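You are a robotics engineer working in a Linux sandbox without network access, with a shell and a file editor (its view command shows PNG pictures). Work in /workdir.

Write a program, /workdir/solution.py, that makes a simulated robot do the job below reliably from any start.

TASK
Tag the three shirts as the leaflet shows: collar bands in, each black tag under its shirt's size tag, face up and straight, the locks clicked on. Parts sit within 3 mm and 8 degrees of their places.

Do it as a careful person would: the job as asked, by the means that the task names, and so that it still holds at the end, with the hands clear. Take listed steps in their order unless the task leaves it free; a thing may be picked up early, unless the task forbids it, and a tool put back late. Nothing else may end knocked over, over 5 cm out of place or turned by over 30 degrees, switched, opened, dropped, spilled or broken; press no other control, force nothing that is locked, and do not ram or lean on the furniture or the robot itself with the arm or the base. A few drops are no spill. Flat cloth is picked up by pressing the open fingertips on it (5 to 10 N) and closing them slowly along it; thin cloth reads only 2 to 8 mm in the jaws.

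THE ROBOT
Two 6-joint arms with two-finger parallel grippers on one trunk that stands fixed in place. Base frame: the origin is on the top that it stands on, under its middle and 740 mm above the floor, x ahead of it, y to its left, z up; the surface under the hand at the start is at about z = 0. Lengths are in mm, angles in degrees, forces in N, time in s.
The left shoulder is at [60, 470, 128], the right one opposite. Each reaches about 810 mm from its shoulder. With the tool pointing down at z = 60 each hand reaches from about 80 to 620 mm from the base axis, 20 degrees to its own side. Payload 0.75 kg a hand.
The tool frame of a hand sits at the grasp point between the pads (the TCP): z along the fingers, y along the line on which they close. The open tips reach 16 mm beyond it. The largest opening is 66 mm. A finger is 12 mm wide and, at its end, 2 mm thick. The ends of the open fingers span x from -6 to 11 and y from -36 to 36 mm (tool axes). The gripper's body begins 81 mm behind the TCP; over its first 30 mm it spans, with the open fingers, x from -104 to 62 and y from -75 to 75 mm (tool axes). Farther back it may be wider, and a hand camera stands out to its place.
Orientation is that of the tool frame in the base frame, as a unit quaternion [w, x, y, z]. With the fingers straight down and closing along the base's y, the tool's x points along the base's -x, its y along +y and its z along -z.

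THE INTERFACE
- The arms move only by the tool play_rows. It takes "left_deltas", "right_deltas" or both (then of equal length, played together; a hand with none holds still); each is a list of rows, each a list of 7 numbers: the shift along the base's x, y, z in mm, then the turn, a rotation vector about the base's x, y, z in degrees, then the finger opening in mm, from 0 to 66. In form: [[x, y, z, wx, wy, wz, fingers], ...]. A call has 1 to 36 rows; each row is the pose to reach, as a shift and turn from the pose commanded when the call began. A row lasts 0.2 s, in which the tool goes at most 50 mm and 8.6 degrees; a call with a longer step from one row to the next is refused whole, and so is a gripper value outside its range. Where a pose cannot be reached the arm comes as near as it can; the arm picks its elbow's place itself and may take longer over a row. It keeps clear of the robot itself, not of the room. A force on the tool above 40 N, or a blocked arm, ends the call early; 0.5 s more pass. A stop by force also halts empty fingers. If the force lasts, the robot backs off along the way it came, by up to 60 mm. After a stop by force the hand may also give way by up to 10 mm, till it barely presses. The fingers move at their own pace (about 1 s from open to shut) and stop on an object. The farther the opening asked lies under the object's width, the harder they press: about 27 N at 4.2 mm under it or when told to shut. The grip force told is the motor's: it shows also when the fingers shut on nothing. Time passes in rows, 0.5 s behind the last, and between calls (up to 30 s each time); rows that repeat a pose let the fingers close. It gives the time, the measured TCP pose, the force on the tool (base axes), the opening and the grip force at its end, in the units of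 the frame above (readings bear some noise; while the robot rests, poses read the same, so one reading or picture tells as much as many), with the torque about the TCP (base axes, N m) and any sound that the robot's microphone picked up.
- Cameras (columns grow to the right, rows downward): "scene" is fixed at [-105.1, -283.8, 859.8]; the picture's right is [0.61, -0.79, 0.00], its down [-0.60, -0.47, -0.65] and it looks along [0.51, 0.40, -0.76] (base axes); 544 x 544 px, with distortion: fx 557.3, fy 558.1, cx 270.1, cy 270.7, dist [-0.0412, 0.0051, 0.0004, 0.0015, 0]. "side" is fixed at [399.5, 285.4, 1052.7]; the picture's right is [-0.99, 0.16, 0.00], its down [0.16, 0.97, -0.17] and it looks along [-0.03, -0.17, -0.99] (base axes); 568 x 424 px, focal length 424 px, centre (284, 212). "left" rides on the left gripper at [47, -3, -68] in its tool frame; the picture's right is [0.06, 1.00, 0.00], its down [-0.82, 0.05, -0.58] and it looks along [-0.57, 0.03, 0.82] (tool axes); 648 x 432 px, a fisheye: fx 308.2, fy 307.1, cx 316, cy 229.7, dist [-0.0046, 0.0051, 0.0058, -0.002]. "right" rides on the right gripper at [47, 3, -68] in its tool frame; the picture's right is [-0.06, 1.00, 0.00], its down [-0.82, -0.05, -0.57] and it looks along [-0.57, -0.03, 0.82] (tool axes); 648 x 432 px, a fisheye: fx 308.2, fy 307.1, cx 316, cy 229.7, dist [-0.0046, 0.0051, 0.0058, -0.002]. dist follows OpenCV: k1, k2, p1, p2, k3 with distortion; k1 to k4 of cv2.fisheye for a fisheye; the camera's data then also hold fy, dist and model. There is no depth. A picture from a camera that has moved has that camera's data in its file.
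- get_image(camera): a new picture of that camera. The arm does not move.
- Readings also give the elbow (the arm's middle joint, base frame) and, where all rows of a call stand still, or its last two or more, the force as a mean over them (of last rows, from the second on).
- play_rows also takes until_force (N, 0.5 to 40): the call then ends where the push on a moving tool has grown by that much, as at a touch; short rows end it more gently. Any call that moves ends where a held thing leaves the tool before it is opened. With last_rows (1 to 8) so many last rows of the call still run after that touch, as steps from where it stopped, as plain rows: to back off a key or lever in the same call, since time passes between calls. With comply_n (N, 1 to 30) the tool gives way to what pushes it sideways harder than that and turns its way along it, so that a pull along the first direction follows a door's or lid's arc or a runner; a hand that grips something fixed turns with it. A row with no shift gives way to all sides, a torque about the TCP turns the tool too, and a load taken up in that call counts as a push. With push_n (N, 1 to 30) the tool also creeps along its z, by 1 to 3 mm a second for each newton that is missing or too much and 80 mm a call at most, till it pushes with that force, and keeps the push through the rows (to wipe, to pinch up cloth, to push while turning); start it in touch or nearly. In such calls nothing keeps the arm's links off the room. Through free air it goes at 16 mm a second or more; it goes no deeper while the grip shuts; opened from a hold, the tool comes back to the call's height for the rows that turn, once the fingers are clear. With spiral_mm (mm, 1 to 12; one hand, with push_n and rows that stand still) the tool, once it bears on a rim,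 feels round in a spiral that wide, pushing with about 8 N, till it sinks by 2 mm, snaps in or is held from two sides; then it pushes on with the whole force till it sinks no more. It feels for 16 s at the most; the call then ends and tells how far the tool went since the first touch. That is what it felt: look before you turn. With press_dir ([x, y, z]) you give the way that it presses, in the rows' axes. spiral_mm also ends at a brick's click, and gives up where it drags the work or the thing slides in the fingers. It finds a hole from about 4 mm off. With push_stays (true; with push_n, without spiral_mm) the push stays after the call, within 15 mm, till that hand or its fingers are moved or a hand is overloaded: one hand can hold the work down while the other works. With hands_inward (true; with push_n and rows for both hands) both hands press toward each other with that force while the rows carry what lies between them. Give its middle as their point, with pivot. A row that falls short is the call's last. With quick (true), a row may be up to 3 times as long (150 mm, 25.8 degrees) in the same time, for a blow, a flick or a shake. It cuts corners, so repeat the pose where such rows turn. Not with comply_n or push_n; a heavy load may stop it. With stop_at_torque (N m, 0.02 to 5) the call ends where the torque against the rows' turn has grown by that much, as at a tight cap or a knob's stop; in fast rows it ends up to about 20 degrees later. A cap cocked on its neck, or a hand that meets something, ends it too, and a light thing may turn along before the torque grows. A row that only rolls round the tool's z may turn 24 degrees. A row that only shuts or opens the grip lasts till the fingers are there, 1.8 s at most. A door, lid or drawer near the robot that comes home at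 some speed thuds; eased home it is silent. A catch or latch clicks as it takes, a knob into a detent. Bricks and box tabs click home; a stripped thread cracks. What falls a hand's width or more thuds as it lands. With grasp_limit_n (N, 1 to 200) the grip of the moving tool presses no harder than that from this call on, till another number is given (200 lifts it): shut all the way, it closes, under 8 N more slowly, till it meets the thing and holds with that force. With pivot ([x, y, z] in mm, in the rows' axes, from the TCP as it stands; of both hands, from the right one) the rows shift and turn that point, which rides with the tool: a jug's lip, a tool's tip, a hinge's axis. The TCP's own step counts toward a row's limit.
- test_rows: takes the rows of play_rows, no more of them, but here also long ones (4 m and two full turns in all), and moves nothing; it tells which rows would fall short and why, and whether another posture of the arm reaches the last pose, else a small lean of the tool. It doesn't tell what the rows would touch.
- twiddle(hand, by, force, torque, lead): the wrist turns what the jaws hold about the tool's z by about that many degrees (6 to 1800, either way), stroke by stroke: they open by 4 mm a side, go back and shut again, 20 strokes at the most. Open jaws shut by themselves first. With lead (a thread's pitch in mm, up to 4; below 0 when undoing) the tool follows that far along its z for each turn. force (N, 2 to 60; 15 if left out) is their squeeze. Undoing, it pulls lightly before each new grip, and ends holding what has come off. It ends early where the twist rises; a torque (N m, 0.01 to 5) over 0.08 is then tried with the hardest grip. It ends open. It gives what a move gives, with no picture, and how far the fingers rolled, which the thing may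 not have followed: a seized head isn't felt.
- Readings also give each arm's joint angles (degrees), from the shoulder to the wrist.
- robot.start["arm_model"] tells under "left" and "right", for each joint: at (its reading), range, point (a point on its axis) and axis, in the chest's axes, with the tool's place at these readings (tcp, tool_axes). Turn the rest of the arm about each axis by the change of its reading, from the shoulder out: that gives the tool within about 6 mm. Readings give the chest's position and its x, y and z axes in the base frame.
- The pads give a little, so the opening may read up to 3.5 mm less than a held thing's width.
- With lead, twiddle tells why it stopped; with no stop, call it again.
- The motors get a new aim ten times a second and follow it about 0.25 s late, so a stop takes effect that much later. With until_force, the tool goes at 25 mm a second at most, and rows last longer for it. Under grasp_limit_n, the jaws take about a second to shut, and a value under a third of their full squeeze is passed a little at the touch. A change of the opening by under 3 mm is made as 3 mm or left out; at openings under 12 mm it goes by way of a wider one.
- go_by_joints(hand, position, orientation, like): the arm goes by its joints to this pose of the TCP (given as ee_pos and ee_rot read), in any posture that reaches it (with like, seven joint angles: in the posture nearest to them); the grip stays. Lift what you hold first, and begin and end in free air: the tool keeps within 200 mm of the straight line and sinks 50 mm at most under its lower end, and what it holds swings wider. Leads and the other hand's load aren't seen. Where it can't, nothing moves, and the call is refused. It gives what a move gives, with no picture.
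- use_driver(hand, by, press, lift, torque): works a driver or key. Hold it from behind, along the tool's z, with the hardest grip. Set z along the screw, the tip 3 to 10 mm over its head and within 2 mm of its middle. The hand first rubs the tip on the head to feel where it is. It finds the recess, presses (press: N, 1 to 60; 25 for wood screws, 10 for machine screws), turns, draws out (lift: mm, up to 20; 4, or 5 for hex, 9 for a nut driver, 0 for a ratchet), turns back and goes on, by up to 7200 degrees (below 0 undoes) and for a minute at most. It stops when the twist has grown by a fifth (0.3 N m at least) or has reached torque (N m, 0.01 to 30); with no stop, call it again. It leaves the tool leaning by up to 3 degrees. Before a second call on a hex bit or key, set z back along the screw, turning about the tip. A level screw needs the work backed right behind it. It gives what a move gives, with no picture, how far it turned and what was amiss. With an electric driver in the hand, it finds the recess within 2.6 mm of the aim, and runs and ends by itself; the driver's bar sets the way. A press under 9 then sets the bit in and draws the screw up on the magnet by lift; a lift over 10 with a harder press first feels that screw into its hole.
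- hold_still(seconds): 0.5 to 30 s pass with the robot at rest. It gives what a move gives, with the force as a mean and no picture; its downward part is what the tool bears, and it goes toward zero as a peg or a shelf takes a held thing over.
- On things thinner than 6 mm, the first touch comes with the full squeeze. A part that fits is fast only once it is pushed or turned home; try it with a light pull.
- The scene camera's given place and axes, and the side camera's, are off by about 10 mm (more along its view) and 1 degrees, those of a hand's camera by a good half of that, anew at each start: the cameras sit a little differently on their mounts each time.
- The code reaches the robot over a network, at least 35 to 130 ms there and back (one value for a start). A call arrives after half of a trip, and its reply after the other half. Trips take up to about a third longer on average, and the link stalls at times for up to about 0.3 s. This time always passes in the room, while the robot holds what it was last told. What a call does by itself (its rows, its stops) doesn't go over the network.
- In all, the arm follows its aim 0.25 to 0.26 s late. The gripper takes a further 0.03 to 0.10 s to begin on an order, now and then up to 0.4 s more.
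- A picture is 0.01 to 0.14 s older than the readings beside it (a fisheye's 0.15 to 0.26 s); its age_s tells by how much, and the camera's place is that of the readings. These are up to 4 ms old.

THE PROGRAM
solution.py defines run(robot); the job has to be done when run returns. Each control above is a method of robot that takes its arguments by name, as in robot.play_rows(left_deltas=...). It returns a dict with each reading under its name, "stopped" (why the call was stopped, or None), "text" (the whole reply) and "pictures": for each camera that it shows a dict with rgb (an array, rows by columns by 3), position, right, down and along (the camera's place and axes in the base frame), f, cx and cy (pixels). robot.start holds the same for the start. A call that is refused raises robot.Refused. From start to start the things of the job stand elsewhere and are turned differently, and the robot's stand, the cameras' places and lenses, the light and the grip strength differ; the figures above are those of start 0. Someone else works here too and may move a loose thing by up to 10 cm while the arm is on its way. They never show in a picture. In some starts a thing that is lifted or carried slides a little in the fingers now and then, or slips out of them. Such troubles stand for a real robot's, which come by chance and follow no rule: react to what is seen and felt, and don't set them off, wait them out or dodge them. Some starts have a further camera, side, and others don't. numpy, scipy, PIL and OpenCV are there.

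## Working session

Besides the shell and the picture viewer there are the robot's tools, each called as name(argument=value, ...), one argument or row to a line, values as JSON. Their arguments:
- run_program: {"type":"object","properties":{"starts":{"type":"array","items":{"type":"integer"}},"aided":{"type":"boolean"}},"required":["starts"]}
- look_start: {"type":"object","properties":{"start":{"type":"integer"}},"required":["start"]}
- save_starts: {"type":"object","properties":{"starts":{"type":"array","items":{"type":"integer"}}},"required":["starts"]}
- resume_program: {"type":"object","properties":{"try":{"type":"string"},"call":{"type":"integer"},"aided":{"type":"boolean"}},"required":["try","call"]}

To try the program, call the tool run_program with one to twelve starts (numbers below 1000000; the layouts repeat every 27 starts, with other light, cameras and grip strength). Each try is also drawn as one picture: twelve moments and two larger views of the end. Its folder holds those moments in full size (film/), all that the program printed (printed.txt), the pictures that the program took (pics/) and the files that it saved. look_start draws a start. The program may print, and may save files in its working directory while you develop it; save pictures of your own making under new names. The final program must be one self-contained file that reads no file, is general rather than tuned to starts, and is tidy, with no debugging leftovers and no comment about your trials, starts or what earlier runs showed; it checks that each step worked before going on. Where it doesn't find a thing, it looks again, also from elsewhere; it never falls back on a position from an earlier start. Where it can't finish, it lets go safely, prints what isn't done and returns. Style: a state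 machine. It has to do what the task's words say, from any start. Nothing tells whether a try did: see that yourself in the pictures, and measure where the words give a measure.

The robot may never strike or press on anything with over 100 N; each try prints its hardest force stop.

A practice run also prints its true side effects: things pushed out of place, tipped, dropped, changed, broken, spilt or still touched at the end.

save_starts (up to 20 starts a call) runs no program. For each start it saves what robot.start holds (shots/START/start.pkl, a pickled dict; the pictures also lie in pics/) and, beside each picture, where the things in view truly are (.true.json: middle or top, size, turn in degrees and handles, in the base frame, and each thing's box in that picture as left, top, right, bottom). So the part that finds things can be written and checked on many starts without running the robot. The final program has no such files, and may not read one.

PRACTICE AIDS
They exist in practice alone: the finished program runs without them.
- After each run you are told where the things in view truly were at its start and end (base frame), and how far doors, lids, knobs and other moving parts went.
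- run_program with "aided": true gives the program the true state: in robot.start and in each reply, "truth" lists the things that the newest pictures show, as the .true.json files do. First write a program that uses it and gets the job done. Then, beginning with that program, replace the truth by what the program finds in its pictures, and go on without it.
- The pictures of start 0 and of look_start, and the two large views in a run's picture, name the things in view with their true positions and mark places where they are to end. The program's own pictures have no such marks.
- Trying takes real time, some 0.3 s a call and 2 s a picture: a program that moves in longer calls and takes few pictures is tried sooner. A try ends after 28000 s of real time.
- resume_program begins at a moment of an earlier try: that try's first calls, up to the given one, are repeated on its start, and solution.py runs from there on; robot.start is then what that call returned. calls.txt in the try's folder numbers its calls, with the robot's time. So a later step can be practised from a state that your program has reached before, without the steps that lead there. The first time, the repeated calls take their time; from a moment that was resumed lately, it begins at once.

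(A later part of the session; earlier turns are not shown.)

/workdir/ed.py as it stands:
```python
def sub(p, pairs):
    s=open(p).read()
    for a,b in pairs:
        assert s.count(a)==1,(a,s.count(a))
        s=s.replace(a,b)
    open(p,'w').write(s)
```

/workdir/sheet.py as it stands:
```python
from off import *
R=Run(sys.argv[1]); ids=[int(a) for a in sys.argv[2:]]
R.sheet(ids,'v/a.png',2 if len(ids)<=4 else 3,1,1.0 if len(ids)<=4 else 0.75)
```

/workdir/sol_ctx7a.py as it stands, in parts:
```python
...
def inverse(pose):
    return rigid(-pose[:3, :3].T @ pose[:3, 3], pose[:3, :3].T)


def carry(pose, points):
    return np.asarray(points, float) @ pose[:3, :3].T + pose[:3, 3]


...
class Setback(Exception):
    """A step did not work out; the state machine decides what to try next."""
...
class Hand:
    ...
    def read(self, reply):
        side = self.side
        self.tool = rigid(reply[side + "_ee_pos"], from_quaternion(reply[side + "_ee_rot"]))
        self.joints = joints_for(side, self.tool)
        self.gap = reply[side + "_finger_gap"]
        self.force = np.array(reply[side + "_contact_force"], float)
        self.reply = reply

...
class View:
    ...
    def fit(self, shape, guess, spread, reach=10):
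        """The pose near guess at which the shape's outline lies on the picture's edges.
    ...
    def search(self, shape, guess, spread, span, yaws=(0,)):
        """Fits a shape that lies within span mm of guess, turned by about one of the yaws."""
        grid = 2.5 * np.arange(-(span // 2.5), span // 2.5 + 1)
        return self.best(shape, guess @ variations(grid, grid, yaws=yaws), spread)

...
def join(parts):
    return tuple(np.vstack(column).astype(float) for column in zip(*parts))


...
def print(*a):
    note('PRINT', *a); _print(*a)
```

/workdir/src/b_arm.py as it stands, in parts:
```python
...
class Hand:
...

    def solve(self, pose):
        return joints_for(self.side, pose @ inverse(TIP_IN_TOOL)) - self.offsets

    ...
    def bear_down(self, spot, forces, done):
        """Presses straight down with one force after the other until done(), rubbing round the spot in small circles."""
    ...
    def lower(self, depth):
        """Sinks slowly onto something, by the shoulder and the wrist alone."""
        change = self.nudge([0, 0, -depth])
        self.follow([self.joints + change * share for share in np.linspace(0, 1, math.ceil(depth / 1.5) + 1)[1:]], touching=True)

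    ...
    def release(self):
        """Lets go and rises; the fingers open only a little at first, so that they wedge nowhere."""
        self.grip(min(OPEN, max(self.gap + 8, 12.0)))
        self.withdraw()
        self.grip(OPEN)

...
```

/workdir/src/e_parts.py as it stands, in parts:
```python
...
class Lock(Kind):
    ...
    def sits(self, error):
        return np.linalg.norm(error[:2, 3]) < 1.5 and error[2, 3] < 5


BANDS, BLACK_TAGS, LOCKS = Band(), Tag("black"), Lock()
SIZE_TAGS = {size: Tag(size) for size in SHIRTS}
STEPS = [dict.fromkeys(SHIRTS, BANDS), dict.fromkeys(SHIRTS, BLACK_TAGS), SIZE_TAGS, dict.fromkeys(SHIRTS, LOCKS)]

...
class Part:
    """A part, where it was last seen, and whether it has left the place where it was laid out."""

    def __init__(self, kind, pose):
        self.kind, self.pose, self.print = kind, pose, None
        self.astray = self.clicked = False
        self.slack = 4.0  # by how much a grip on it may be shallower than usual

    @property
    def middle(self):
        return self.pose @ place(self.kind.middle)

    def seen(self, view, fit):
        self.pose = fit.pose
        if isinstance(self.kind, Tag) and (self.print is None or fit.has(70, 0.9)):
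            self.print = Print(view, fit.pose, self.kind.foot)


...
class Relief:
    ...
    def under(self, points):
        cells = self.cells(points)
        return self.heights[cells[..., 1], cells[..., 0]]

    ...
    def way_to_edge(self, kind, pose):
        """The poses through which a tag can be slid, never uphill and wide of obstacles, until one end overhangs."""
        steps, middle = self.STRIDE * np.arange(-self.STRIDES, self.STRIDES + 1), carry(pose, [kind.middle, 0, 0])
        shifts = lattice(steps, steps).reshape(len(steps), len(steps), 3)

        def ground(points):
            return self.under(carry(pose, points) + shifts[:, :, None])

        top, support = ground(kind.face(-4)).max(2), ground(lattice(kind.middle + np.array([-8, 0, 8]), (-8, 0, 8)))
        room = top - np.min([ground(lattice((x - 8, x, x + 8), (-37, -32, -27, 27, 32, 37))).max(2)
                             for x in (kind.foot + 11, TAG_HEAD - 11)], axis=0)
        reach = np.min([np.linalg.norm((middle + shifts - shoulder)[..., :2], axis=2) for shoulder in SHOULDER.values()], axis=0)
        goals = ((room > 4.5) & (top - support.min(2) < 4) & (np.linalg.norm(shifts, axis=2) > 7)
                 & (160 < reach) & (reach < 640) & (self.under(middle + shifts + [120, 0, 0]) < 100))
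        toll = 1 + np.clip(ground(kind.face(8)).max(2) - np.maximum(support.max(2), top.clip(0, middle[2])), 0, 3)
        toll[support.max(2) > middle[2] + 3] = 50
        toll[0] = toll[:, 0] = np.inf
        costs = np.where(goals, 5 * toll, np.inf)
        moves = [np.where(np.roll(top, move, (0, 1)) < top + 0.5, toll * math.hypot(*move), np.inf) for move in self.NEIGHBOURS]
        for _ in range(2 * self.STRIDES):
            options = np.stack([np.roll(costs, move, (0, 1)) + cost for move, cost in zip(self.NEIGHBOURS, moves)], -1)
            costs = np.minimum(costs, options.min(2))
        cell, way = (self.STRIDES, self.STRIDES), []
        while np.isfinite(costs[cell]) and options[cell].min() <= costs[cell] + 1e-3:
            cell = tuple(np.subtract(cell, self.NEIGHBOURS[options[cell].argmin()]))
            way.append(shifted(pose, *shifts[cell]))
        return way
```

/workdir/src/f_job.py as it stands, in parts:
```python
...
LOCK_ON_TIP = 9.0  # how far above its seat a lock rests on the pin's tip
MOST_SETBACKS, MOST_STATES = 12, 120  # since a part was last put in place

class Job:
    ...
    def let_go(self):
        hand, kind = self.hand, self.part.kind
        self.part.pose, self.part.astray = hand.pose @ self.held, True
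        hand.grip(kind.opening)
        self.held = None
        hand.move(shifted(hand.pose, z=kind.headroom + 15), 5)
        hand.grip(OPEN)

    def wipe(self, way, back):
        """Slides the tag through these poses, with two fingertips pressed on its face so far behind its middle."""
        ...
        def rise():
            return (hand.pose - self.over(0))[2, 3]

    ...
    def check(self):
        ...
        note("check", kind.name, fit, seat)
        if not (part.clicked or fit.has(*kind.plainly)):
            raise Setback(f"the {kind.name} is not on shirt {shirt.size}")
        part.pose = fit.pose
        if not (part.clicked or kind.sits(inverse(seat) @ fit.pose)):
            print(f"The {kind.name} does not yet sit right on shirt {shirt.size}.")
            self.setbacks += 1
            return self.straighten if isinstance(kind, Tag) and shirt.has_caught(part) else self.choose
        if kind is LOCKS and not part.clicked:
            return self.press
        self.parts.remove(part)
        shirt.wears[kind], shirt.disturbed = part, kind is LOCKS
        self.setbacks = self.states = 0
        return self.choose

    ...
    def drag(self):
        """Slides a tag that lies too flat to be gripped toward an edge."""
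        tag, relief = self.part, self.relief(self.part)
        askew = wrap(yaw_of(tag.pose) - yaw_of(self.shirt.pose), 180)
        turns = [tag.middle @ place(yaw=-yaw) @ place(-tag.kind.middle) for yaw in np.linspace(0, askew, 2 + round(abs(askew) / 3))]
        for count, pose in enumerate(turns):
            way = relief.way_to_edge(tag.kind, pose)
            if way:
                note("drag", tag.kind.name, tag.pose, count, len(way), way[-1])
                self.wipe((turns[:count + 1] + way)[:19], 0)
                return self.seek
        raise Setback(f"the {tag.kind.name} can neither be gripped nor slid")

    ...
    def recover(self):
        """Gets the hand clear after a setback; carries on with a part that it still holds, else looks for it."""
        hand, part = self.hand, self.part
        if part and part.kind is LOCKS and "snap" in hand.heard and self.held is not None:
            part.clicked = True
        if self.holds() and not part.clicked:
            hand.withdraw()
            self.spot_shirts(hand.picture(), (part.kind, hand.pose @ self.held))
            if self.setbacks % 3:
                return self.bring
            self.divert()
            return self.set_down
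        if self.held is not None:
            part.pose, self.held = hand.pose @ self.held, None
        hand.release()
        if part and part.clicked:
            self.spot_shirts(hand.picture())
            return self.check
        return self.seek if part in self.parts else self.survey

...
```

View /workdir/runs/040_start5/film.png

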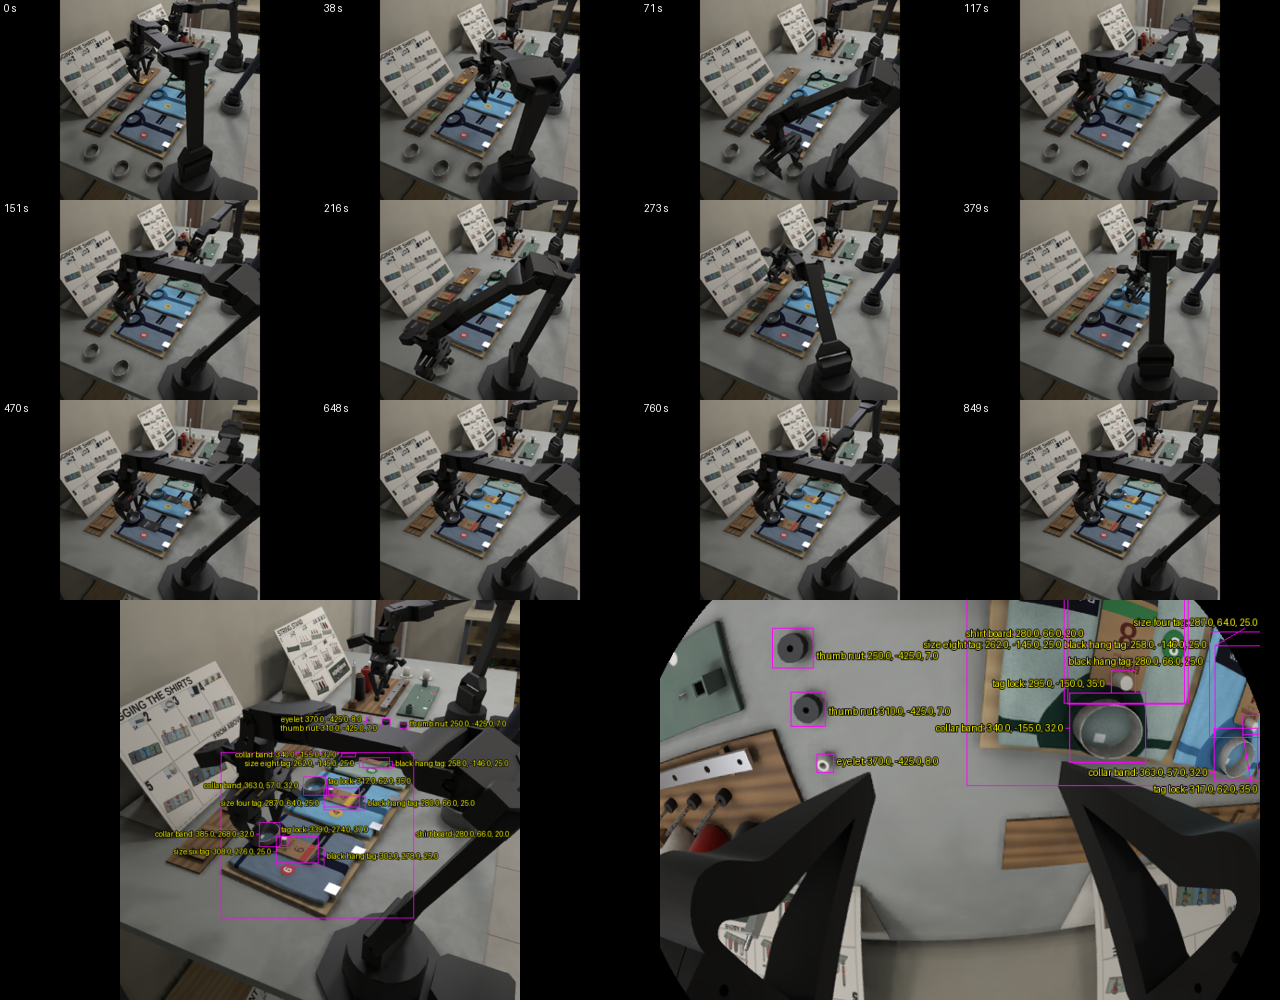

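```bash
cd /workdir && grep -hE "check lock" runs/0[2-4]*/notes.txt | sed -E 's/  +/ /g; s/\[ /[/g; s/ \]/]/g' | python3 -c "
import sys,re,collections
c=collections.defaultdict(list)
for l in sys.stdin:
    m=re.search(r'\[(\S+) (\S+) (\S+) .*?\] \[\(\[\S+ \S+ (\S+?)\]',l)
    if m: c[m[4]].append(float(m[3]))
for k,v in sorted(c.items()): print(k,len(v),sorted(v) if len(v)<15 else (min(v),sum(v)/len(v),max(v),sorted(v)[-6:]))
"; grep -hE "bear .*snap" runs/0[2-4]*/notes.txt | awk '{print $4}' | sort -n | uniq -c; grep -n "def cap" -A45 src_ctx5/f_job.py | head -90
```

```text
31.0 1 [1.8]
32.0 2 [2.7, 4.0]
34.0 1 [-2.3]
35.0 96 (-1.9, 0.10104166666666668, 0.7, [0.4, 0.4, 0.4, 0.5, 0.7, 0.7])
37.0 39 (1.0, 1.4666666666666668, 1.9, [1.8, 1.8, 1.8, 1.8, 1.9, 1.9])
40.0 1 [4.6]
      2 2
      2 3
      1 4
      1 10
      3 12
     17 17
      2 20
     10 22
      1 24
      1 27
      3 28
      7 32
316:    def cap(self):
317-        """Sets the lock over the pin, and presses as hard as the fingers' hold on it allows."""
318-        hand, leg = self.leg.hand, self.leg
319-
320-        def rise():
321-            return (hand.pose - self.over(0))[2, 3]
322-
323-        for _ in range(3):
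324-            hand.move(self.over(LOCK_ON_TIP + 7), 8)
325-            self.see_shirt(hand, leg.shirt, self.see_held())
326-            hand.settle(self.over(LOCK_ON_TIP + 3, -1), 0.7)
327-            hand.lower(rise() - 4)
328-            note("cap", (hand.pose - self.over(0))[:3, 3], hand.force)
329-            if hand.bear_down(self.over(0, -1), (3, 4, 5), lambda: rise() < LOCK_ON_TIP - 1.7):
330-                hand.move(self.over(1.5, -1), 1.5, touching=True)
331-                hand.heard = ""
332-                hand.bear_down(self.over(0, -1), range(12, 33, 5), lambda: "snap" in hand.heard or rise() < -3)
333-                self.part.clicked = "snap" in hand.heard
334-                self.let_go()
335-                return self.check
336-        raise Setback("the lock does not go over the pin")
337-
338-    def press(self):
339-        """Presses on the lock's top with the edge of the shut fingertips until it clicks."""
340-        hand, leg = self.leg.hand, self.leg
341-        tips = leg.shirt.pose @ leg.spot @ rigid([0, 0, 0], leg.grip[:3, :3]) @ place(5.5)
342-        hand.grip(0.0)
343-        hand.move(shifted(tips, z=14), 12)
344-        hand.settle(shifted(tips, z=5), 0.7)
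345-        hand.heard = ""
346-        hand.lower(5)
347-        self.part.clicked = hand.bear_down(hand.pose, (10, 16, 21, 25, 28, 31, 20, 12), lambda: "snap" in hand.heard)
348-        hand.withdraw()
349-        hand.grip(OPEN)
350-        if not self.part.clicked:
351-            raise Setback("the lock did not click")
352-        return self.check
353-
354-    def check(self):
355-        """Looks, with the hand clear, whether the part sits as it should."""
356-        hand, shirt, part, kind = self.leg.hand, self.leg.shirt, self.part, self.part.kind
357-        hand.travel(hand.within_reach(shirt.pose @ place(-30, 0, 60, 0, 15)))
358-        picture = hand.picture()
359-        view = hand.view(picture)
360-        view.hide_part(kind, shirt.pose @ kind.seat, 9)
361-        self.see_shirt(hand, shirt, view)
```

```bash
cd /workdir && python3 - <<'E'
import glob,re
for d in sorted(glob.glob('runs/0[2-4]*')):
    try: L=open(d+'/notes.txt').read().split('\n')
    except: continue
    bears=[]; out=[]
    for l in L:
        if ' choose lock' in l: bears=[]
        if ' bear ' in l:
            m=re.search(r'bear (\d+) \[(.*?)\] \[(.*?)\](.*)',l)
            if m: bears.append(f"{m[1]}:{float(m[2].split()[2]):.1f}{'*' if 'snap' in m[4] else ''}")
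        if 'check lock' in l:
            m=re.search(r'\(\[\S+ \S+ (\S+?)\]',l)
            if m and (m[1]!='35.0' and any('*' in b for b in bears) or m[1]=='35.0' and not any('*' in b for b in bears) and bears): out.append((m[1],' '.join(bears)))
    for o in out: print(d[5:],*o)
E
python3 - <<'E'
import pickle
D=pickle.load(open('/workdir/runs/040_start5/log.pkl','rb'))
for i in range(336,352):
    n,kw,r=D['calls'][i]
    print(i+1,n,r.get('left_ee_pos'),r.get('left_finger_gap'),r.get('heard'),'|',r['text'][-160:].replace('\n',' ') if r.get('heard') else '')
E
```

```text
031_start10 35.0 8:0.1 12:0.1 16:0.0 20:-0.1 24:-0.1 28:-0.2 8:-0.2 12:-0.4 16:-0.6 20:-0.6 24:-1.4 28:-1.8 32:-1.9 20:-1.8 12:-1.8 20:-1.8 12:-1.8 28:-1.8
031_start7 35.0 8:0.7 12:0.1 16:-0.3 20:-0.3 24:-0.3 28:-0.3 8:-0.2 12:-0.4 16:-0.5 20:-0.5 24:-0.8
031_start7 35.0 8:0.7 12:0.1 16:-0.3 20:-0.3 24:-0.3 28:-0.3 8:-0.2 12:-0.4 16:-0.5 20:-0.5 24:-0.8 8:-0.2 12:-0.3 16:-0.3 20:-0.3 24:-0.3 28:-0.4 32:-0.4 20:-0.4 12:-0.4 20:-0.4 12:-0.4 28:-0.4
031_start7 35.0 2:7.4 2:5.4 8:-0.3 12:-0.3 16:-0.3 20:-0.4 24:-0.4 28:-0.4 8:-1.5 12:-1.6 16:-1.6 20:-2.4 24:-2.9 28:-2.9 32:-2.9 20:-3.1 12:-3.1 20:-3.1 12:-3.1 28:-3.1
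031_start7 35.0 8:-0.2 12:-1.0 16:-1.5 20:-2.3 24:-2.3 28:-2.4
031_start7 35.0 8:-0.2 12:-1.0 16:-1.5 20:-2.3 24:-2.3 28:-2.4
031_start8 35.0 8:1.4 12:0.5 16:0.3 20:0.3 24:0.2 28:0.1 8:0.0 12:-0.2 16:-0.2 20:-0.4 24:-0.5 28:-0.8 32:-1.6 20:-1.5 12:-1.5 20:-1.5 12:-1.3 28:-1.4
031_start8 37.0 2:7.3* 2:7.1* 3:7.1* 3:7.1* 4:7.0* 8:0.4 12:-0.8 16:-0.8 20:-1.0 24:-1.1 28:-1.1
033_start14 35.0 12:-0.1 17:-0.4 22:-1.4 27:-2.3 32:-5.8
033_start17 35.0 12:-1.3 17:-2.2 22:-2.7 27:-3.5
033_start17 35.0 12:-1.3 17:-2.2 22:-2.7 27:-3.5
040_start5 37.0 12:0.7 17:0.5 22:0.2 27:-1.0 32:-3.7*
337 play_rows [339.9, 274.8, 51.2] 12.2 None | 
338 play_rows [339.9, 274.8, 51.2] 12.2 None | 
339 play_rows [339.7, 274.5, 48.4] 12.2 None | 
340 play_rows [339.7, 274.6, 47.5] 12.2 None | 
341 play_rows [339.8, 274.7, 47.3] 12.2 None | 
342 play_rows [339.6, 275.0, 47.0] 12.2 None | 
343 play_rows [339.8, 275.2, 45.8] 12.1 None | 
344 play_rows [339.4, 274.9, 43.1] 12.1 snap | t the tool's z of: [220.0, -130.0] chest position: [-0.0, -0.0, 127.9] chest axes: [[1.0, 0.0, 0.0003], [0.0, 1.0, 0.0002], [-0.0003, -0.0002, 1.0]] heard: snap
345 play_rows [339.4, 274.8, 44.4] 12.1 pop | low a turn about the tool's z of: [220.0, -130.0] chest position: [-0.0, -0.0, 127.9] chest axes: [[1.0, 0.0, 0.0], [0.0, 1.0, 0.0], [0.0, 0.0, 1.0]] heard: pop
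346 play_rows [339.4, 274.8, 44.4] 34.1 None | 
347 play_rows [338.6, 275.3, 69.3] 34.1 None | 
348 play_rows [338.6, 275.3, 69.3] 66.0 None | 
349 play_rows [337.8, 275.6, 77.6] 66.0 None | 
350 play_rows [309.9, 275.6, 98.3] 66.0 None | 
351 get_image None None None | 
352 play_rows [308.4, 276.9, 98.6] 66.0 None | 
```

```bash
cd /workdir && python3 - <<'E'
import glob,pickle,collections,sys
import numpy as np
class U(pickle.Unpickler):
    def find_class(s,m,n):
        try: return super().find_class(m,n)
        except Exception: return type(n,(),{})
cnt=collections.Counter()
for d in sorted(glob.glob('runs/0[2-4]*')):
    try: D=U(open(d+'/log.pkl','rb')).load()
    except Exception as e: continue
    C=D['calls']
    for i,(n,kw,r) in enumerate(C):
        h=r.get('heard')
        if h:
            cnt[h]+=1
            if 'pop' in h:
                s='left' if 'left_deltas' in kw else 'right'
                print(d[5:],i+1,[(C[k][2].get('heard'),C[k][2].get(s+'_ee_pos',[0,0,0])[2],C[k][2].get(s+'_contact_force',[0,0,0])[2],C[k][2].get(s+'_finger_gap')) for k in range(i-1,min(i+2,len(C)))])
print(cnt)
E
```

```text
040_start5 345 [('snap', 43.1, 28.2, 12.1), ('pop', 44.4, -1.5, 12.1), (None, 44.4, 0.4, 34.1)]
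Counter({'snap': 83, 'thud, thud, thud': 1, 'pop': 1})
```

```bash
cd /workdir && python3 sheet.py 039_start3 82 83 84 85 && python3 - <<'E'
import pickle
D=pickle.load(open('/workdir/runs/039_start3/log.pkl','rb'))
for i in range(194,215):
    n,kw,r=D['calls'][i]
    t=[(t['centre'],t['yaw'],t['tilt']) for t in r.get('truth') or [] if 'black' in t['name'] and t['centre'][1]>100] if n=='get_image' else ''
    print(i+1,n,r.get('left_ee_pos'),r.get('heard'),t)
E
```

```text
195 get_image None None [([521.0, 290.0, 64.0], -94.0, 0), ([509.0, 128.0, 14.0], -94.0, 0)]
196 play_rows [232.4, 249.0, 78.6] None 
197 play_rows [230.3, 250.7, 78.2] None 
198 play_rows [229.4, 253.4, 100.1] None 
199 go_by_joints [227.7, 256.8, 105.6] None 
200 play_rows [227.3, 257.0, 105.7] None 
201 play_rows [221.8, 251.3, 119.7] None 
202 get_image None None [([387.0, 244.0, 23.0], -90.0, 30), ([509.0, 128.0, 14.0], -94.0, 0)]
203 play_rows [289.8, 250.4, 119.6] None 
204 get_image None None [([387.0, 244.0, 23.0], -90.0, 30), ([509.0, 128.0, 14.0], -94.0, 0)]
205 play_rows [292.1, 322.5, 117.6] None 
206 get_image None None [([387.0, 244.0, 23.0], -90.0, 30), ([509.0, 128.0, 14.0], -94.0, 0)]
207 play_rows [223.8, 321.7, 118.4] None 
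208 get_image None None [([387.0, 244.0, 23.0], -90.0, 30), ([509.0, 128.0, 14.0], -94.0, 0)]
209 play_rows [359.5, 250.6, 119.4] None 
210 get_image None None [([387.0, 244.0, 23.0], -90.0, 30), ([509.0, 128.0, 14.0], -94.0, 0)]
211 play_rows [398.3, 242.1, 90.4] None 
212 get_image None None [([437.0, 330.0, 0.0], -95.0, 0), ([509.0, 128.0, 14.0], -94.0, 0)]
213 play_rows [381.9, 251.7, 120.5] None 
214 get_image None None [([437.0, 330.0, 0.0], -95.0, 0), ([509.0, 128.0, 14.0], -94.0, 0)]
215 play_rows [426.3, 324.6, 72.6] None 
```

View /workdir/v/a.png

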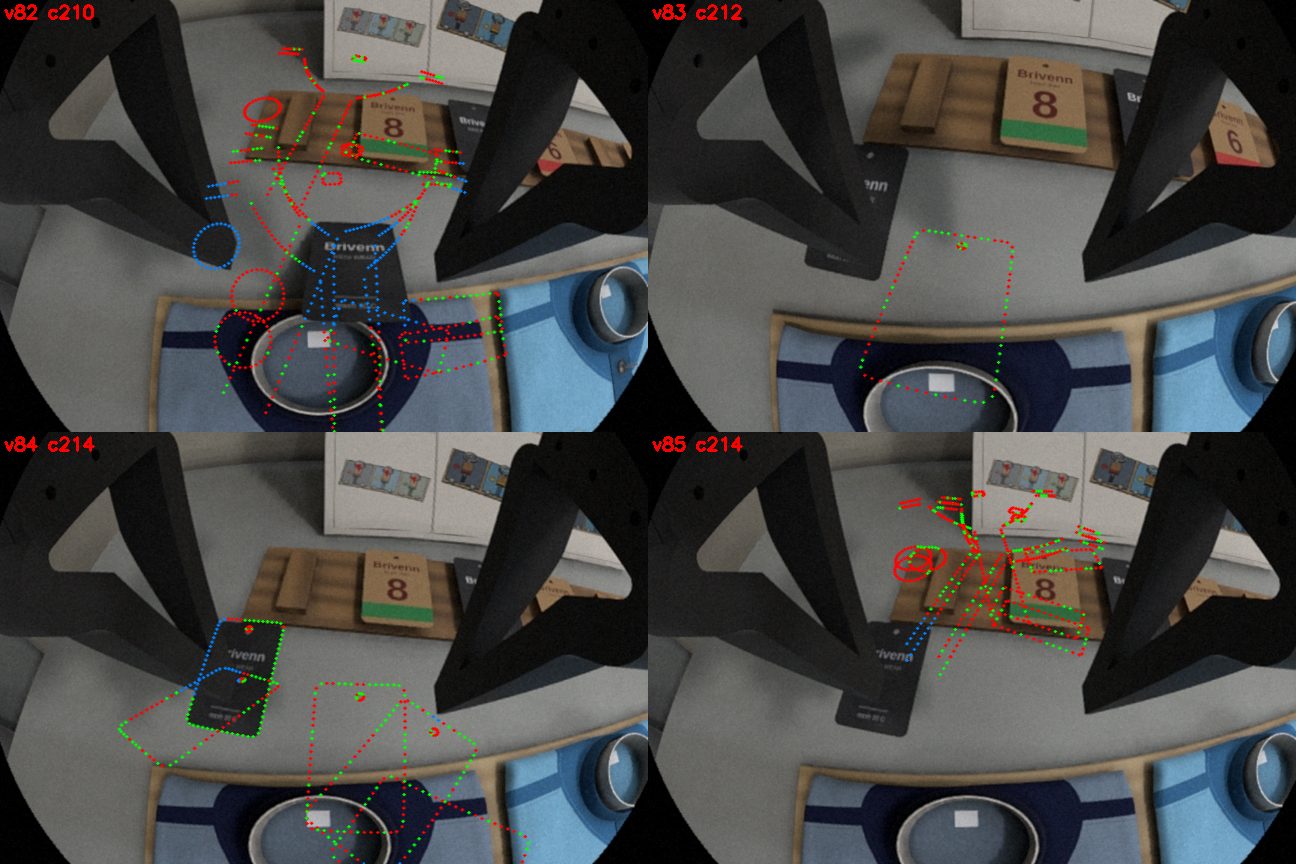

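```bash
cd /workdir && cat ed.py && python3 - <<'E'
from ed import sub
sub('src/b_arm.py', [
('''    def solve(self, pose):
        return joints_for''','''    @property
    def clicked(self):
        """Whether a catch was heard to take, and not to come undone again."""
        return self.heard.rfind("snap") > self.heard.rfind("pop")

    def solve(self, pose):
        return joints_for'''),
])
sub('src/e_parts.py', [
('''        self.astray = self.clicked = False
''','''        self.astray = self.clicked = self.pressed = False
'''),
('''        return np.linalg.norm(error[:2, 3]) < 1.5 and error[2, 3] < 5
''','''        return np.linalg.norm(error[:2, 3]) < 1.5 and error[2, 3] < 5

    def is_home(self, part, error):
        """Two of three signs: it clicked, it has borne the hardest press, it is seen right down."""
        return int(part.clicked) + int(part.pressed) + int(error[2, 3] < 0.85) >= 2
'''),
('''        steps, middle = self.STRIDE * np.arange(-self.STRIDES, self.STRIDES + 1), carry(pose, [kind.middle, 0, 0])
''','''        steps, middle = self.STRIDE * np.arange(-self.STRIDES, self.STRIDES + 1), carry(pose, [kind.middle, 0, 0])
        if self.under(middle) < 1:
            return []
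'''),
])
sub('src/f_job.py', [
('MOST_SETBACKS, MOST_STATES = 12, 120','MOST_SETBACKS, MOST_STATES = 15, 120'),
('''lambda: "snap" in hand.heard or rise() < -3)
                self.part.clicked = "snap" in hand.heard
                self.let_go()
''','''lambda: hand.clicked or rise() < -3)
                self.let_go()
                self.part.clicked = hand.clicked
'''),
('''        """Presses on the lock's top with the edge of the shut fingertips until it clicks."""
        hand = self.hand
''','''        """Presses on the lock's top with the edge of the shut fingertips, harder and harder until it clicks."""
        hand, lock = self.hand, self.part
'''),
('''        hand.lower(5)
        self.part.clicked = hand.bear_down(hand.pose, (10, 16, 21, 25, 28, 31, 20, 12), lambda: "snap" in hand.heard)
        hand.release()
        if not self.part.clicked:
            raise Setback("the lock did not click")
        return self.check
''','''        hand.heard = ""
        hand.lower(5)
        lock.pressed = not hand.bear_down(hand.pose, (10, 16, 21, 25, 28, 31, 20, 12), lambda: hand.clicked)
        hand.release()
        lock.clicked = hand.clicked or (lock.clicked and "pop" not in hand.heard)
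        self.setbacks += lock.pressed
        return self.check
'''),
('''        if kind is LOCKS and not part.clicked:
            return self.press
''','''        if kind is LOCKS and not kind.is_home(part, inverse(seat) @ fit.pose):
            return self.press
'''),
('''        if part and part.kind is LOCKS and "snap" in hand.heard and self.held is not None:
            part.clicked = True
''','''        if self.held is not None and part.kind is LOCKS:
            part.clicked = hand.clicked
'''),
('''                self.wipe((turns[:count + 1] + way)[:19], 0)
''','''                self.wipe((turns[:count + 1] + way)[:19], 0)
                self.setbacks += 1
'''),
])
E
./mk.sh; grep -hE "Setback|not yet" runs/03[2-3]*/notes.txt runs/040*/notes.txt | cut -d' ' -f4- | sort | uniq -c; grep -lE "(band|lock) is not where" runs/03[2-3]*/notes.txt
```

```text
def sub(p, pairs):
    s=open(p).read()
    for a,b in pairs:
        assert s.count(a)==1,(a,s.count(a))
        s=s.replace(a,b)
    open(p,'w').write(s)
      8 Setback: row 1 steps farther than a row can; nothing moved
      1 Setback: the collar band is not where it was
      1 Setback: the fingers missed the black tag
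      1 Setback: the left arm did not get where it was sent
      2 Setback: the left arm was stopped: stopped in row 9 (left hand): the held thing left the tool; the commanded pose is now the measured one
      1 Setback: the lock is not where it was
      1 Setback: the right arm was stopped: stopped in row 5 (right hand): the held thing left the tool; the commanded pose is now the measured one
runs/032_start8/notes.txt
runs/033_start20/notes.txt
```

```bash
cd /workdir && ls runs/040_start1 runs/040_start1/film | head -40; cat judge.py | head -50; tail -3 runs/040_start1/calls.txt | cut -c1-200
```

```text
runs/040_start1:
calls.txt
film
film.png
log.pkl
notes.txt
pics
printed.txt
solution.py

runs/040_start1/film:
00_0s.png
01_23s.png
02_72s.png
03_98s.png
04_144s.png
05_181s.png
06_258s.png
07_326s.png
08_457s.png
09_568s.png
10_740s.png
11_797s.png
"""Judges runs from the true end state logged in the last pictures."""
import sys,glob,pickle,math,numpy as np
for d in sorted(sum((glob.glob('/workdir/runs/'+g) for g in sys.argv[1:]),[])):
    print(d.split('/')[-1], open(d+'/printed.txt').read().strip().replace('\n',' | ').replace('Setback: ','')[:400])
395 791.8 s get_image
396 794.9 s play_rows
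397 797.1 s play_rows
```

run_program(
  starts=[108,116,128,130,103,125,114,119],
)

```text
start 108: the program ran to its end; ended at 832 s after 411 calls; force stops 0; side effects: none; picture: runs/041_start108/film.png
truly, at the start (base frame, mm): shirt board middle [294.0, 43.0, 20.0], turned -92.0 degrees; collar band middle [208.0, 466.0, 10.0], turned -82.0 degrees; black hang tag middle [505.0, 344.0, 14.0], turned -91.0 degrees; size six tag middle [502.0, 98.0, 14.0], turned -91.0 degrees; collar band middle [288.0, 494.0, 10.0], turned -81.0 degrees; black hang tag middle [502.0, 180.0, 14.0], turned -91.0 degrees; size four tag middle [501.0, -66.0, 14.0], turned -91.0 degrees; collar band middle [481.0, 470.0, 10.0], turned -94.0 degrees; black hang tag middle [498.0, 16.0, 14.0], turned -91.0 degrees; size eight tag middle [503.0, 262.0, 14.0], turned -91.0 degrees; tag lock middle [516.0, -146.0, 12.0], turned 89.0 degrees; tag lock middle [479.0, -187.0, 12.0], turned 89.0 degrees; tag lock middle [514.0, -230.0, 12.0], turned 89.0 degrees; tag rack middle [502.0, 64.0, 7.0], turned -91.0 degrees; tagging leaflet middle [666.0, -9.0, 133.0], turned -90.0 degrees; eyelet middle [370.0, -425.0, 8.0], turned 90.0 degrees
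truly, at the end (base frame, mm): shirt board middle [293.0, 43.0, 20.0], turned -92.0 degrees; collar band middle [367.0, -173.0, 32.0], turned -92.0 degrees; black hang tag middle [301.0, 256.0, 25.0], turned -92.0 degrees; size six tag middle [307.0, 256.0, 25.0], turned -92.0 degrees; collar band middle [385.0, 251.0, 32.0], turned -92.0 degrees; black hang tag middle [293.0, 42.0, 25.0], turned -92.0 degrees; size four tag middle [301.0, 42.0, 25.0], turned -92.0 degrees; collar band middle [376.0, 38.0, 32.0], turned -92.0 degrees; black hang tag middle [284.0, -171.0, 25.0], turned -92.0 degrees; size eight tag middle [288.0, -171.0, 25.0], turned -92.0 degrees; tag lock middle [339.0, 254.0, 35.0], turned 102.0 degrees; tag lock middle [330.0, 41.0, 35.0], turned 87.0 degrees; tag lock middle [321.0, -172.0, 35.0], turned 67.0 degrees; thumb nut middle [310.0, -425.0, 7.0], turned 90.0 degrees; thumb nut middle [250.0, -425.0, 7.0], turned 90.0 degrees; eyelet middle [370.0, -425.0, 8.0], turned 90.0 degrees
Shirt 6 is tagged.
Shirt 4 is tagged.
Shirt 8 is tagged.

start 116: the program ran to its end; ended at 798 s after 408 calls; force stops 0; side effects: none; picture: runs/041_start116/film.png
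truly, at the start (base frame, mm): shirt board middle [290.0, 27.0, 20.0], turned -93.0 degrees; collar band middle [193.0, 462.0, 10.0], turned -105.0 degrees; black hang tag middle [518.0, 396.0, 14.0], turned -92.0 degrees; size six tag middle [512.0, 150.0, 14.0], turned -92.0 degrees; collar band middle [315.0, 428.0, 10.0], turned -114.0 degrees; black hang tag middle [513.0, 232.0, 14.0], turned -92.0 degrees; size four tag middle [509.0, -14.0, 14.0], turned -92.0 degrees; collar band middle [401.0, 480.0, 10.0], turned -84.0 degrees; black hang tag middle [507.0, 68.0, 14.0], turned -92.0 degrees; size eight tag middle [515.0, 314.0, 14.0], turned -92.0 degrees; tag lock middle [523.0, -94.0, 12.0], turned 88.0 degrees; tag lock middle [486.0, -135.0, 12.0], turned 88.0 degrees; tag lock middle [521.0, -178.0, 12.0], turned 88.0 degrees; tag rack middle [512.0, 116.0, 7.0], turned -92.0 degrees; eyelet middle [370.0, -425.0, 8.0], turned 90.0 degrees; thumb nut middle [310.0, -425.0, 7.0], turned 90.0 degrees
truly, at the end (base frame, mm): shirt board middle [290.0, 27.0, 20.0], turned -93.0 degrees; collar band middle [373.0, 21.0, 32.0], turned -95.0 degrees; black hang tag middle [302.0, 241.0, 25.0], turned -93.0 degrees; size six tag middle [308.0, 239.0, 25.0], turned -94.0 degrees; collar band middle [360.0, -190.0, 32.0], turned -94.0 degrees; black hang tag middle [290.0, 27.0, 25.0], turned -93.0 degrees; size four tag middle [296.0, 27.0, 25.0], turned -94.0 degrees; collar band middle [385.0, 234.0, 32.0], turned -94.0 degrees; black hang tag middle [276.0, -185.0, 25.0], turned -94.0 degrees; size eight tag middle [281.0, -185.0, 25.0], turned -94.0 degrees; tag lock middle [339.0, 238.0, 35.0], turned 85.0 degrees; tag lock middle [326.0, 25.0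, 35.0], turned 83.0 degrees; tag lock middle [314.0, -187.0, 35.0], turned 85.0 degrees; thumb nut middle [310.0, -425.0, 7.0], turned 90.0 degrees; thumb nut middle [250.0, -425.0, 7.0], turned 90.0 degrees; eyelet middle [370.0, -425.0, 8.0], turned 90.0 degrees
Shirt 6 is tagged.
Shirt 4 is tagged.
Shirt 8 is tagged.

start 128: the program ran to its end; ended at 768 s after 387 calls; force stops 0; side effects: none; picture: runs/041_start128/film.png
truly, at the start (base frame, mm): shirt board middle [258.0, 50.0, 20.0], turned -89.0 degrees; collar band middle [216.0, 488.0, 10.0], turned -59.0 degrees; black hang tag middle [494.0, 472.0, 14.0], turned -89.0 degrees; size six tag middle [502.0, 226.0, 14.0], turned -89.0 degrees; collar band middle [325.0, 486.0, 10.0], turned -104.0 degrees; black hang tag middle [498.0, 308.0, 14.0], turned -89.0 degrees; size four tag middle [508.0, 62.0, 14.0], turned -89.0 degrees; collar band middle [404.0, 476.0, 10.0], turned -90.0 degrees; black hang tag middle [502.0, 144.0, 14.0], turned -89.0 degrees; size eight tag middle [496.0, 390.0, 14.0], turned -89.0 degrees; tag lock middle [527.0, -18.0, 12.0], turned 91.0 degrees; tag lock middle [492.0, -60.0, 12.0], turned 91.0 degrees; tag lock middle [529.0, -102.0, 12.0], turned 91.0 degrees; tag rack middle [504.0, 192.0, 7.0], turned -89.0 degrees; tagging leaflet middle [678.0, 89.0, 133.0], turned -90.0 degrees
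truly, at the end (base frame, mm): shirt board middle [258.0, 50.0, 20.0], turned -89.0 degrees; collar band middle [336.0, 264.0, 32.0], turned -88.0 degrees; black hang tag middle [253.0, 262.0, 25.0], turned -89.0 degrees; size six tag middle [258.0, 263.0, 25.0], turned -89.0 degrees; collar band middle [341.0, 51.0, 32.0], turned -89.0 degrees; black hang tag middle [257.0, 50.0, 25.0], turned -89.0 degrees; size four tag middle [265.0, 49.0, 25.0], turned -89.0 degrees; collar band middle [345.0, -162.0, 32.0], turned -89.0 degrees; black hang tag middle [264.0, -163.0, 25.0], turned -89.0 degrees; size eight tag middle [266.0, -162.0, 25.0], turned -88.0 degrees; tag lock middle [290.0, 263.0, 35.0], turned 131.0 degrees; tag lock middle [295.0, 50.0, 35.0], turned 93.0 degrees; tag lock middle [299.0, -162.0, 35.0], turned 93.0 degrees; thumb nut middle [310.0, -425.0, 7.0], turned 90.0 degrees; thumb nut middle [250.0, -425.0, 7.0], turned 90.0 degrees; eyelet middle [370.0, -425.0, 8.0], turned 90.0 degrees
Shirt 6 is tagged.
Shirt 4 is tagged.
Shirt 8 is tagged.

start 130: the program ran to its end; ended at 850 s after 427 calls; force stops 0; side effects: none; picture: runs/041_start130/film.png
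truly, at the start (base frame, mm): shirt board middle [277.0, 75.0, 20.0], turned -91.0 degrees; collar band middle [220.0, 474.0, 10.0], turned -84.0 degrees; black hang tag middle [479.0, 322.0, 14.0], turned -87.0 degrees; size six tag middle [496.0, 77.0, 14.0], turned -87.0 degrees; collar band middle [329.0, 479.0, 10.0], turned -90.0 degrees; black hang tag middle [489.0, 159.0, 14.0], turned -87.0 degrees; size four tag middle [508.0, -87.0, 14.0], turned -87.0 degrees; collar band middle [510.0, 430.0, 10.0], turned -119.0 degrees; black hang tag middle [499.0, -5.0, 14.0], turned -87.0 degrees; size eight tag middle [484.0, 240.0, 14.0], turned -87.0 degrees; tag lock middle [529.0, -166.0, 12.0], turned 93.0 degrees; tag lock middle [496.0, -210.0, 12.0], turned 93.0 degrees; tag lock middle [535.0, -249.0, 12.0], turned 93.0 degrees; tag rack middle [499.0, 43.0, 7.0], turned -87.0 degrees; thumb nut middle [310.0, -425.0, 7.0], turned 90.0 degrees; eyelet middle [370.0, -425.0, 8.0], turned 90.0 degrees
truly, at the end (base frame, mm): shirt board middle [276.0, 75.0, 20.0], turned -91.0 degrees; collar band middle [359.0, 73.0, 32.0], turned -91.0 degrees; black hang tag middle [278.0, 289.0, 25.0], turned -91.0 degrees; size six tag middle [284.0, 287.0, 25.0], turned -91.0 degrees; collar band middle [362.0, 286.0, 32.0], turned -91.0 degrees; black hang tag middle [277.0, 74.0, 25.0], turned -91.0 degrees; size four tag middle [283.0, 76.0, 25.0], turned -91.0 degrees; collar band middle [356.0, -139.0, 32.0], turned -90.0 degrees; black hang tag middle [274.0, -137.0, 25.0], turned -91.0 degrees; size eight tag middle [277.0, -137.0, 25.0], turned -91.0 degrees; tag lock middle [316.0, 288.0, 35.0], turned 97.0 degrees; tag lock middle [313.0, 75.0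, 35.0], turned 112.0 degrees; tag lock middle [311.0, -138.0, 35.0], turned 93.0 degrees; thumb nut middle [310.0, -425.0, 7.0], turned 90.0 degrees; thumb nut middle [250.0, -425.0, 7.0], turned 90.0 degrees; eyelet middle [370.0, -425.0, 8.0], turned 90.0 degrees
Setback: the left arm was stopped: stopped in row 11 (left hand): the held thing left the tool; the commanded pose is now the measured one
Shirt 6 is tagged.
Shirt 4 is tagged.
Shirt 8 is tagged.

start 103: the program ran to its end; ended at 787 s after 394 calls; force stops 0; side effects: none; picture: runs/041_start103/film.png
truly, at the start (base frame, mm): shirt board middle [277.0, 75.0, 20.0], turned -91.0 degrees; collar band middle [220.0, 474.0, 10.0], turned -84.0 degrees; black hang tag middle [479.0, 322.0, 14.0], turned -87.0 degrees; size six tag middle [496.0, 77.0, 14.0], turned -87.0 degrees; collar band middle [329.0, 479.0, 10.0], turned -90.0 degrees; black hang tag middle [489.0, 159.0, 14.0], turned -87.0 degrees; size four tag middle [508.0, -87.0, 14.0], turned -87.0 degrees; collar band middle [510.0, 430.0, 10.0], turned -119.0 degrees; black hang tag middle [499.0, -5.0, 14.0], turned -87.0 degrees; size eight tag middle [484.0, 240.0, 14.0], turned -87.0 degrees; tag lock middle [529.0, -166.0, 12.0], turned 93.0 degrees; tag lock middle [496.0, -210.0, 12.0], turned 93.0 degrees; tag lock middle [535.0, -249.0, 12.0], turned 93.0 degrees; tag rack middle [499.0, 43.0, 7.0], turned -87.0 degrees; thumb nut middle [310.0, -425.0, 7.0], turned 90.0 degrees; eyelet middle [370.0, -425.0, 8.0], turned 90.0 degrees
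truly, at the end (base frame, mm): shirt board middle [276.0, 75.0, 20.0], turned -91.0 degrees; collar band middle [360.0, 73.0, 32.0], turned -91.0 degrees; black hang tag middle [278.0, 288.0, 25.0], turned -91.0 degrees; size six tag middle [284.0, 288.0, 25.0], turned -90.0 degrees; collar band middle [361.0, 286.0, 32.0], turned -91.0 degrees; black hang tag middle [277.0, 74.0, 25.0], turned -91.0 degrees; size four tag middle [284.0, 76.0, 25.0], turned -91.0 degrees; collar band middle [357.0, -139.0, 32.0], turned -91.0 degrees; black hang tag middle [273.0, -139.0, 25.0], turned -90.0 degrees; size eight tag middle [278.0, -137.0, 25.0], turned -91.0 degrees; tag lock middle [316.0, 287.0, 35.0], turned 92.0 degrees; tag lock middle [313.0, 74.0, 35.0], turned 113.0 degrees; tag lock middle [311.0, -138.0, 35.0], turned 92.0 degrees; thumb nut middle [310.0, -425.0, 7.0], turned 90.0 degrees; thumb nut middle [250.0, -425.0, 7.0], turned 90.0 degrees; eyelet middle [370.0, -425.0, 8.0], turned 90.0 degrees
Setback: the collar band is not where it was
Shirt 6 is tagged.
Shirt 4 is tagged.
Shirt 8 is tagged.

start 125: the program ran to its end; ended at 833 s after 413 calls; force stops 0; side effects: none; picture: runs/041_start125/film.png
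truly, at the start (base frame, mm): shirt board middle [284.0, 37.0, 20.0], turned -95.0 degrees; collar band middle [228.0, 486.0, 10.0], turned -81.0 degrees; black hang tag middle [508.0, 362.0, 14.0], turned -91.0 degrees; size six tag middle [504.0, 116.0, 14.0], turned -91.0 degrees; collar band middle [329.0, 504.0, 10.0], turned -87.0 degrees; black hang tag middle [504.0, 198.0, 14.0], turned -91.0 degrees; size four tag middle [503.0, -48.0, 14.0], turned -91.0 degrees; collar band middle [438.0, 476.0, 10.0], turned -79.0 degrees; black hang tag middle [501.0, 34.0, 14.0], turned -91.0 degrees; size eight tag middle [506.0, 280.0, 14.0], turned -91.0 degrees; tag lock middle [518.0, -128.0, 12.0], turned 89.0 degrees; tag lock middle [481.0, -169.0, 12.0], turned 89.0 degrees; tag lock middle [516.0, -212.0, 12.0], turned 89.0 degrees; tag rack middle [505.0, 82.0, 7.0], turned -91.0 degrees; thumb nut middle [310.0, -425.0, 7.0], turned 90.0 degrees; eyelet middle [370.0, -425.0, 8.0], turned 90.0 degrees
truly, at the end (base frame, mm): shirt board middle [284.0, 37.0, 20.0], turned -95.0 degrees; collar band middle [348.0, -182.0, 32.0], turned -94.0 degrees; black hang tag middle [302.0, 249.0, 25.0], turned -95.0 degrees; size six tag middle [307.0, 249.0, 25.0], turned -95.0 degrees; collar band middle [385.0, 243.0, 32.0], turned -95.0 degrees; black hang tag middle [283.0, 38.0, 25.0], turned -95.0 degrees; size four tag middle [292.0, 37.0, 25.0], turned -95.0 degrees; collar band middle [367.0, 30.0, 32.0], turned -96.0 degrees; black hang tag middle [264.0, -176.0, 25.0], turned -95.0 degrees; size eight tag middle [270.0, -174.0, 25.0], turned -95.0 degrees; tag lock middle [339.0, 246.0, 35.0], turned 84.0 degrees; tag lock middle [320.0, 34.0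, 35.0], turned 84.0 degrees; tag lock middle [302.0, -178.0, 35.0], turned 84.0 degrees; thumb nut middle [310.0, -425.0, 7.0], turned 90.0 degrees; thumb nut middle [250.0, -425.0, 7.0], turned 90.0 degrees; eyelet middle [370.0, -425.0, 8.0], turned 90.0 degrees
Shirt 6 is tagged.
Shirt 4 is tagged.
Shirt 8 is tagged.

start 114: the program ran to its end; ended at 788 s after 395 calls; force stops 0; side effects: none; picture: runs/041_start114/film.png
truly, at the start (base frame, mm): shirt board middle [287.0, 75.0, 20.0], turned -87.0 degrees; collar band middle [215.0, 478.0, 10.0], turned -73.0 degrees; black hang tag middle [499.0, 350.0, 14.0], turned -90.0 degrees; size six tag middle [501.0, 104.0, 14.0], turned -90.0 degrees; collar band middle [317.0, 478.0, 10.0], turned -115.0 degrees; black hang tag middle [499.0, 186.0, 14.0], turned -90.0 degrees; size four tag middle [503.0, -60.0, 14.0], turned -90.0 degrees; collar band middle [417.0, 487.0, 10.0], turned -103.0 degrees; black hang tag middle [499.0, 22.0, 14.0], turned -90.0 degrees; size eight tag middle [499.0, 268.0, 14.0], turned -90.0 degrees; tag lock middle [520.0, -140.0, 12.0], turned 90.0 degrees; tag lock middle [484.0, -182.0, 12.0], turned 90.0 degrees; tag lock middle [520.0, -224.0, 12.0], turned 90.0 degrees; tag rack middle [502.0, 70.0, 7.0], turned -90.0 degrees; tagging leaflet middle [662.0, 149.0, 133.0], turned -89.0 degrees; thumb nut middle [310.0, -425.0, 7.0], turned 90.0 degrees
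truly, at the end (base frame, mm): shirt board middle [287.0, 75.0, 20.0], turned -87.0 degrees; collar band middle [357.0, 292.0, 32.0], turned -87.0 degrees; black hang tag middle [274.0, 287.0, 25.0], turned -87.0 degrees; size six tag middle [280.0, 289.0, 25.0], turned -87.0 degrees; collar band middle [382.0, -133.0, 32.0], turned -87.0 degrees; black hang tag middle [286.0, 76.0, 25.0], turned -87.0 degrees; size four tag middle [294.0, 76.0, 25.0], turned -87.0 degrees; collar band middle [370.0, 79.0, 32.0], turned -87.0 degrees; black hang tag middle [298.0, -137.0, 25.0], turned -87.0 degrees; size eight tag middle [302.0, -138.0, 25.0], turned -87.0 degrees; tag lock middle [311.0, 290.0, 35.0], turned 94.0 degrees; tag lock middle [324.0, 77.0, 35.0], turned 132.0 degrees; tag lock middle [336.0, -136.0, 35.0], turned 93.0 degrees; thumb nut middle [310.0, -425.0, 7.0], turned 90.0 degrees; thumb nut middle [250.0, -425.0, 7.0], turned 90.0 degrees; eyelet middle [370.0, -425.0, 8.0], turned 90.0 degrees
Setback: the lock is not where it was
Shirt 6 is tagged.
Shirt 4 is tagged.
Shirt 8 is tagged.

start 119: the program ran to its end; ended at 402 s after 210 calls; force stops 0; side effects: none; picture: runs/041_start119/film.png
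truly, at the start (base frame, mm): shirt board middle [290.0, 74.0, 20.0], turned -91.0 degrees; collar band middle [197.0, 474.0, 10.0], turned -109.0 degrees; black hang tag middle [486.0, 286.0, 14.0], turned -88.0 degrees; size six tag middle [495.0, 40.0, 14.0], turned -88.0 degrees; collar band middle [327.0, 496.0, 10.0], turned -94.0 degrees; black hang tag middle [490.0, 122.0, 14.0], turned -88.0 degrees; size four tag middle [501.0, -123.0, 14.0], turned -88.0 degrees; collar band middle [450.0, 467.0, 10.0], turned -83.0 degrees; black hang tag middle [495.0, -42.0, 14.0], turned -88.0 degrees; size eight tag middle [488.0, 204.0, 14.0], turned -88.0 degrees; tag lock middle [520.0, -203.0, 12.0], turned 92.0 degrees; tag lock middle [486.0, -246.0, 12.0], turned 92.0 degrees; tag lock middle [523.0, -287.0, 12.0], turned 92.0 degrees; guide bar middle [345.0, -660.0, 21.0], turned -90.0 degrees; white string cone middle [460.0, -748.0, 58.0], turned 90.0 degrees; red string cone middle [460.0, -660.0, 58.0], turned 90.0 degrees
truly, at the end (base frame, mm): shirt board middle [290.0, 74.0, 20.0], turned -91.0 degrees; collar band middle [369.0, -140.0, 32.0], turned -92.0 degrees; black hang tag middle [292.0, 287.0, 25.0], turned -91.0 degrees; size six tag middle [495.0, 40.0, 14.0], turned -88.0 degrees; collar band middle [377.0, 286.0, 32.0], turned -93.0 degrees; black hang tag middle [490.0, 122.0, 14.0], turned -88.0 degrees; size four tag middle [501.0, -123.0, 14.0], turned -88.0 degrees; collar band middle [373.0, 72.0, 32.0], turned -92.0 degrees; black hang tag middle [495.0, -42.0, 14.0], turned -88.0 degrees; size eight tag middle [488.0, 204.0, 14.0], turned -88.0 degrees; tag lock middle [520.0, -203.0, 12.0], turned 92.0 degrees; tag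 lock middle [486.0, -246.0, 12.0], turned 92.0 degrees; tag lock middle [523.0, -287.0, 12.0], turned 92.0 degrees; thumb nut middle [310.0, -425.0, 7.0], turned 90.0 degrees; eyelet middle [370.0, -425.0, 8.0], turned 90.0 degrees; thumb nut middle [250.0, -425.0, 7.0], turned 90.0 degrees
Setback: the black tag is not on shirt 6
Setback: the black tag is not on shirt 6
Setback: the black tag is not on shirt 6
Setback: the black tag is not on shirt 6
Setback: the black tag is not on shirt 6
Setback: the black tag is not on shirt 6
Setback: the black tag is not on shirt 6
Setback: the black tag is not on shirt 6
Setback: the black tag is not on shirt 6
Setback: the black tag is not on shirt 6
Setback: the black tag is not on shirt 6
Setback: the black tag is not on shirt 6
Setback: the black tag is not on shirt 6
Setback: the black tag is not on shirt 6
Setback: the black tag is not on shirt 6
Setback: the black tag is not on shirt 6
Not done on shirt 6: black tag, size 6 tag, lock
Not done on shirt 4: black tag, size 4 tag, lock
Not done on shirt 8: black tag, size 8 tag, lock
```

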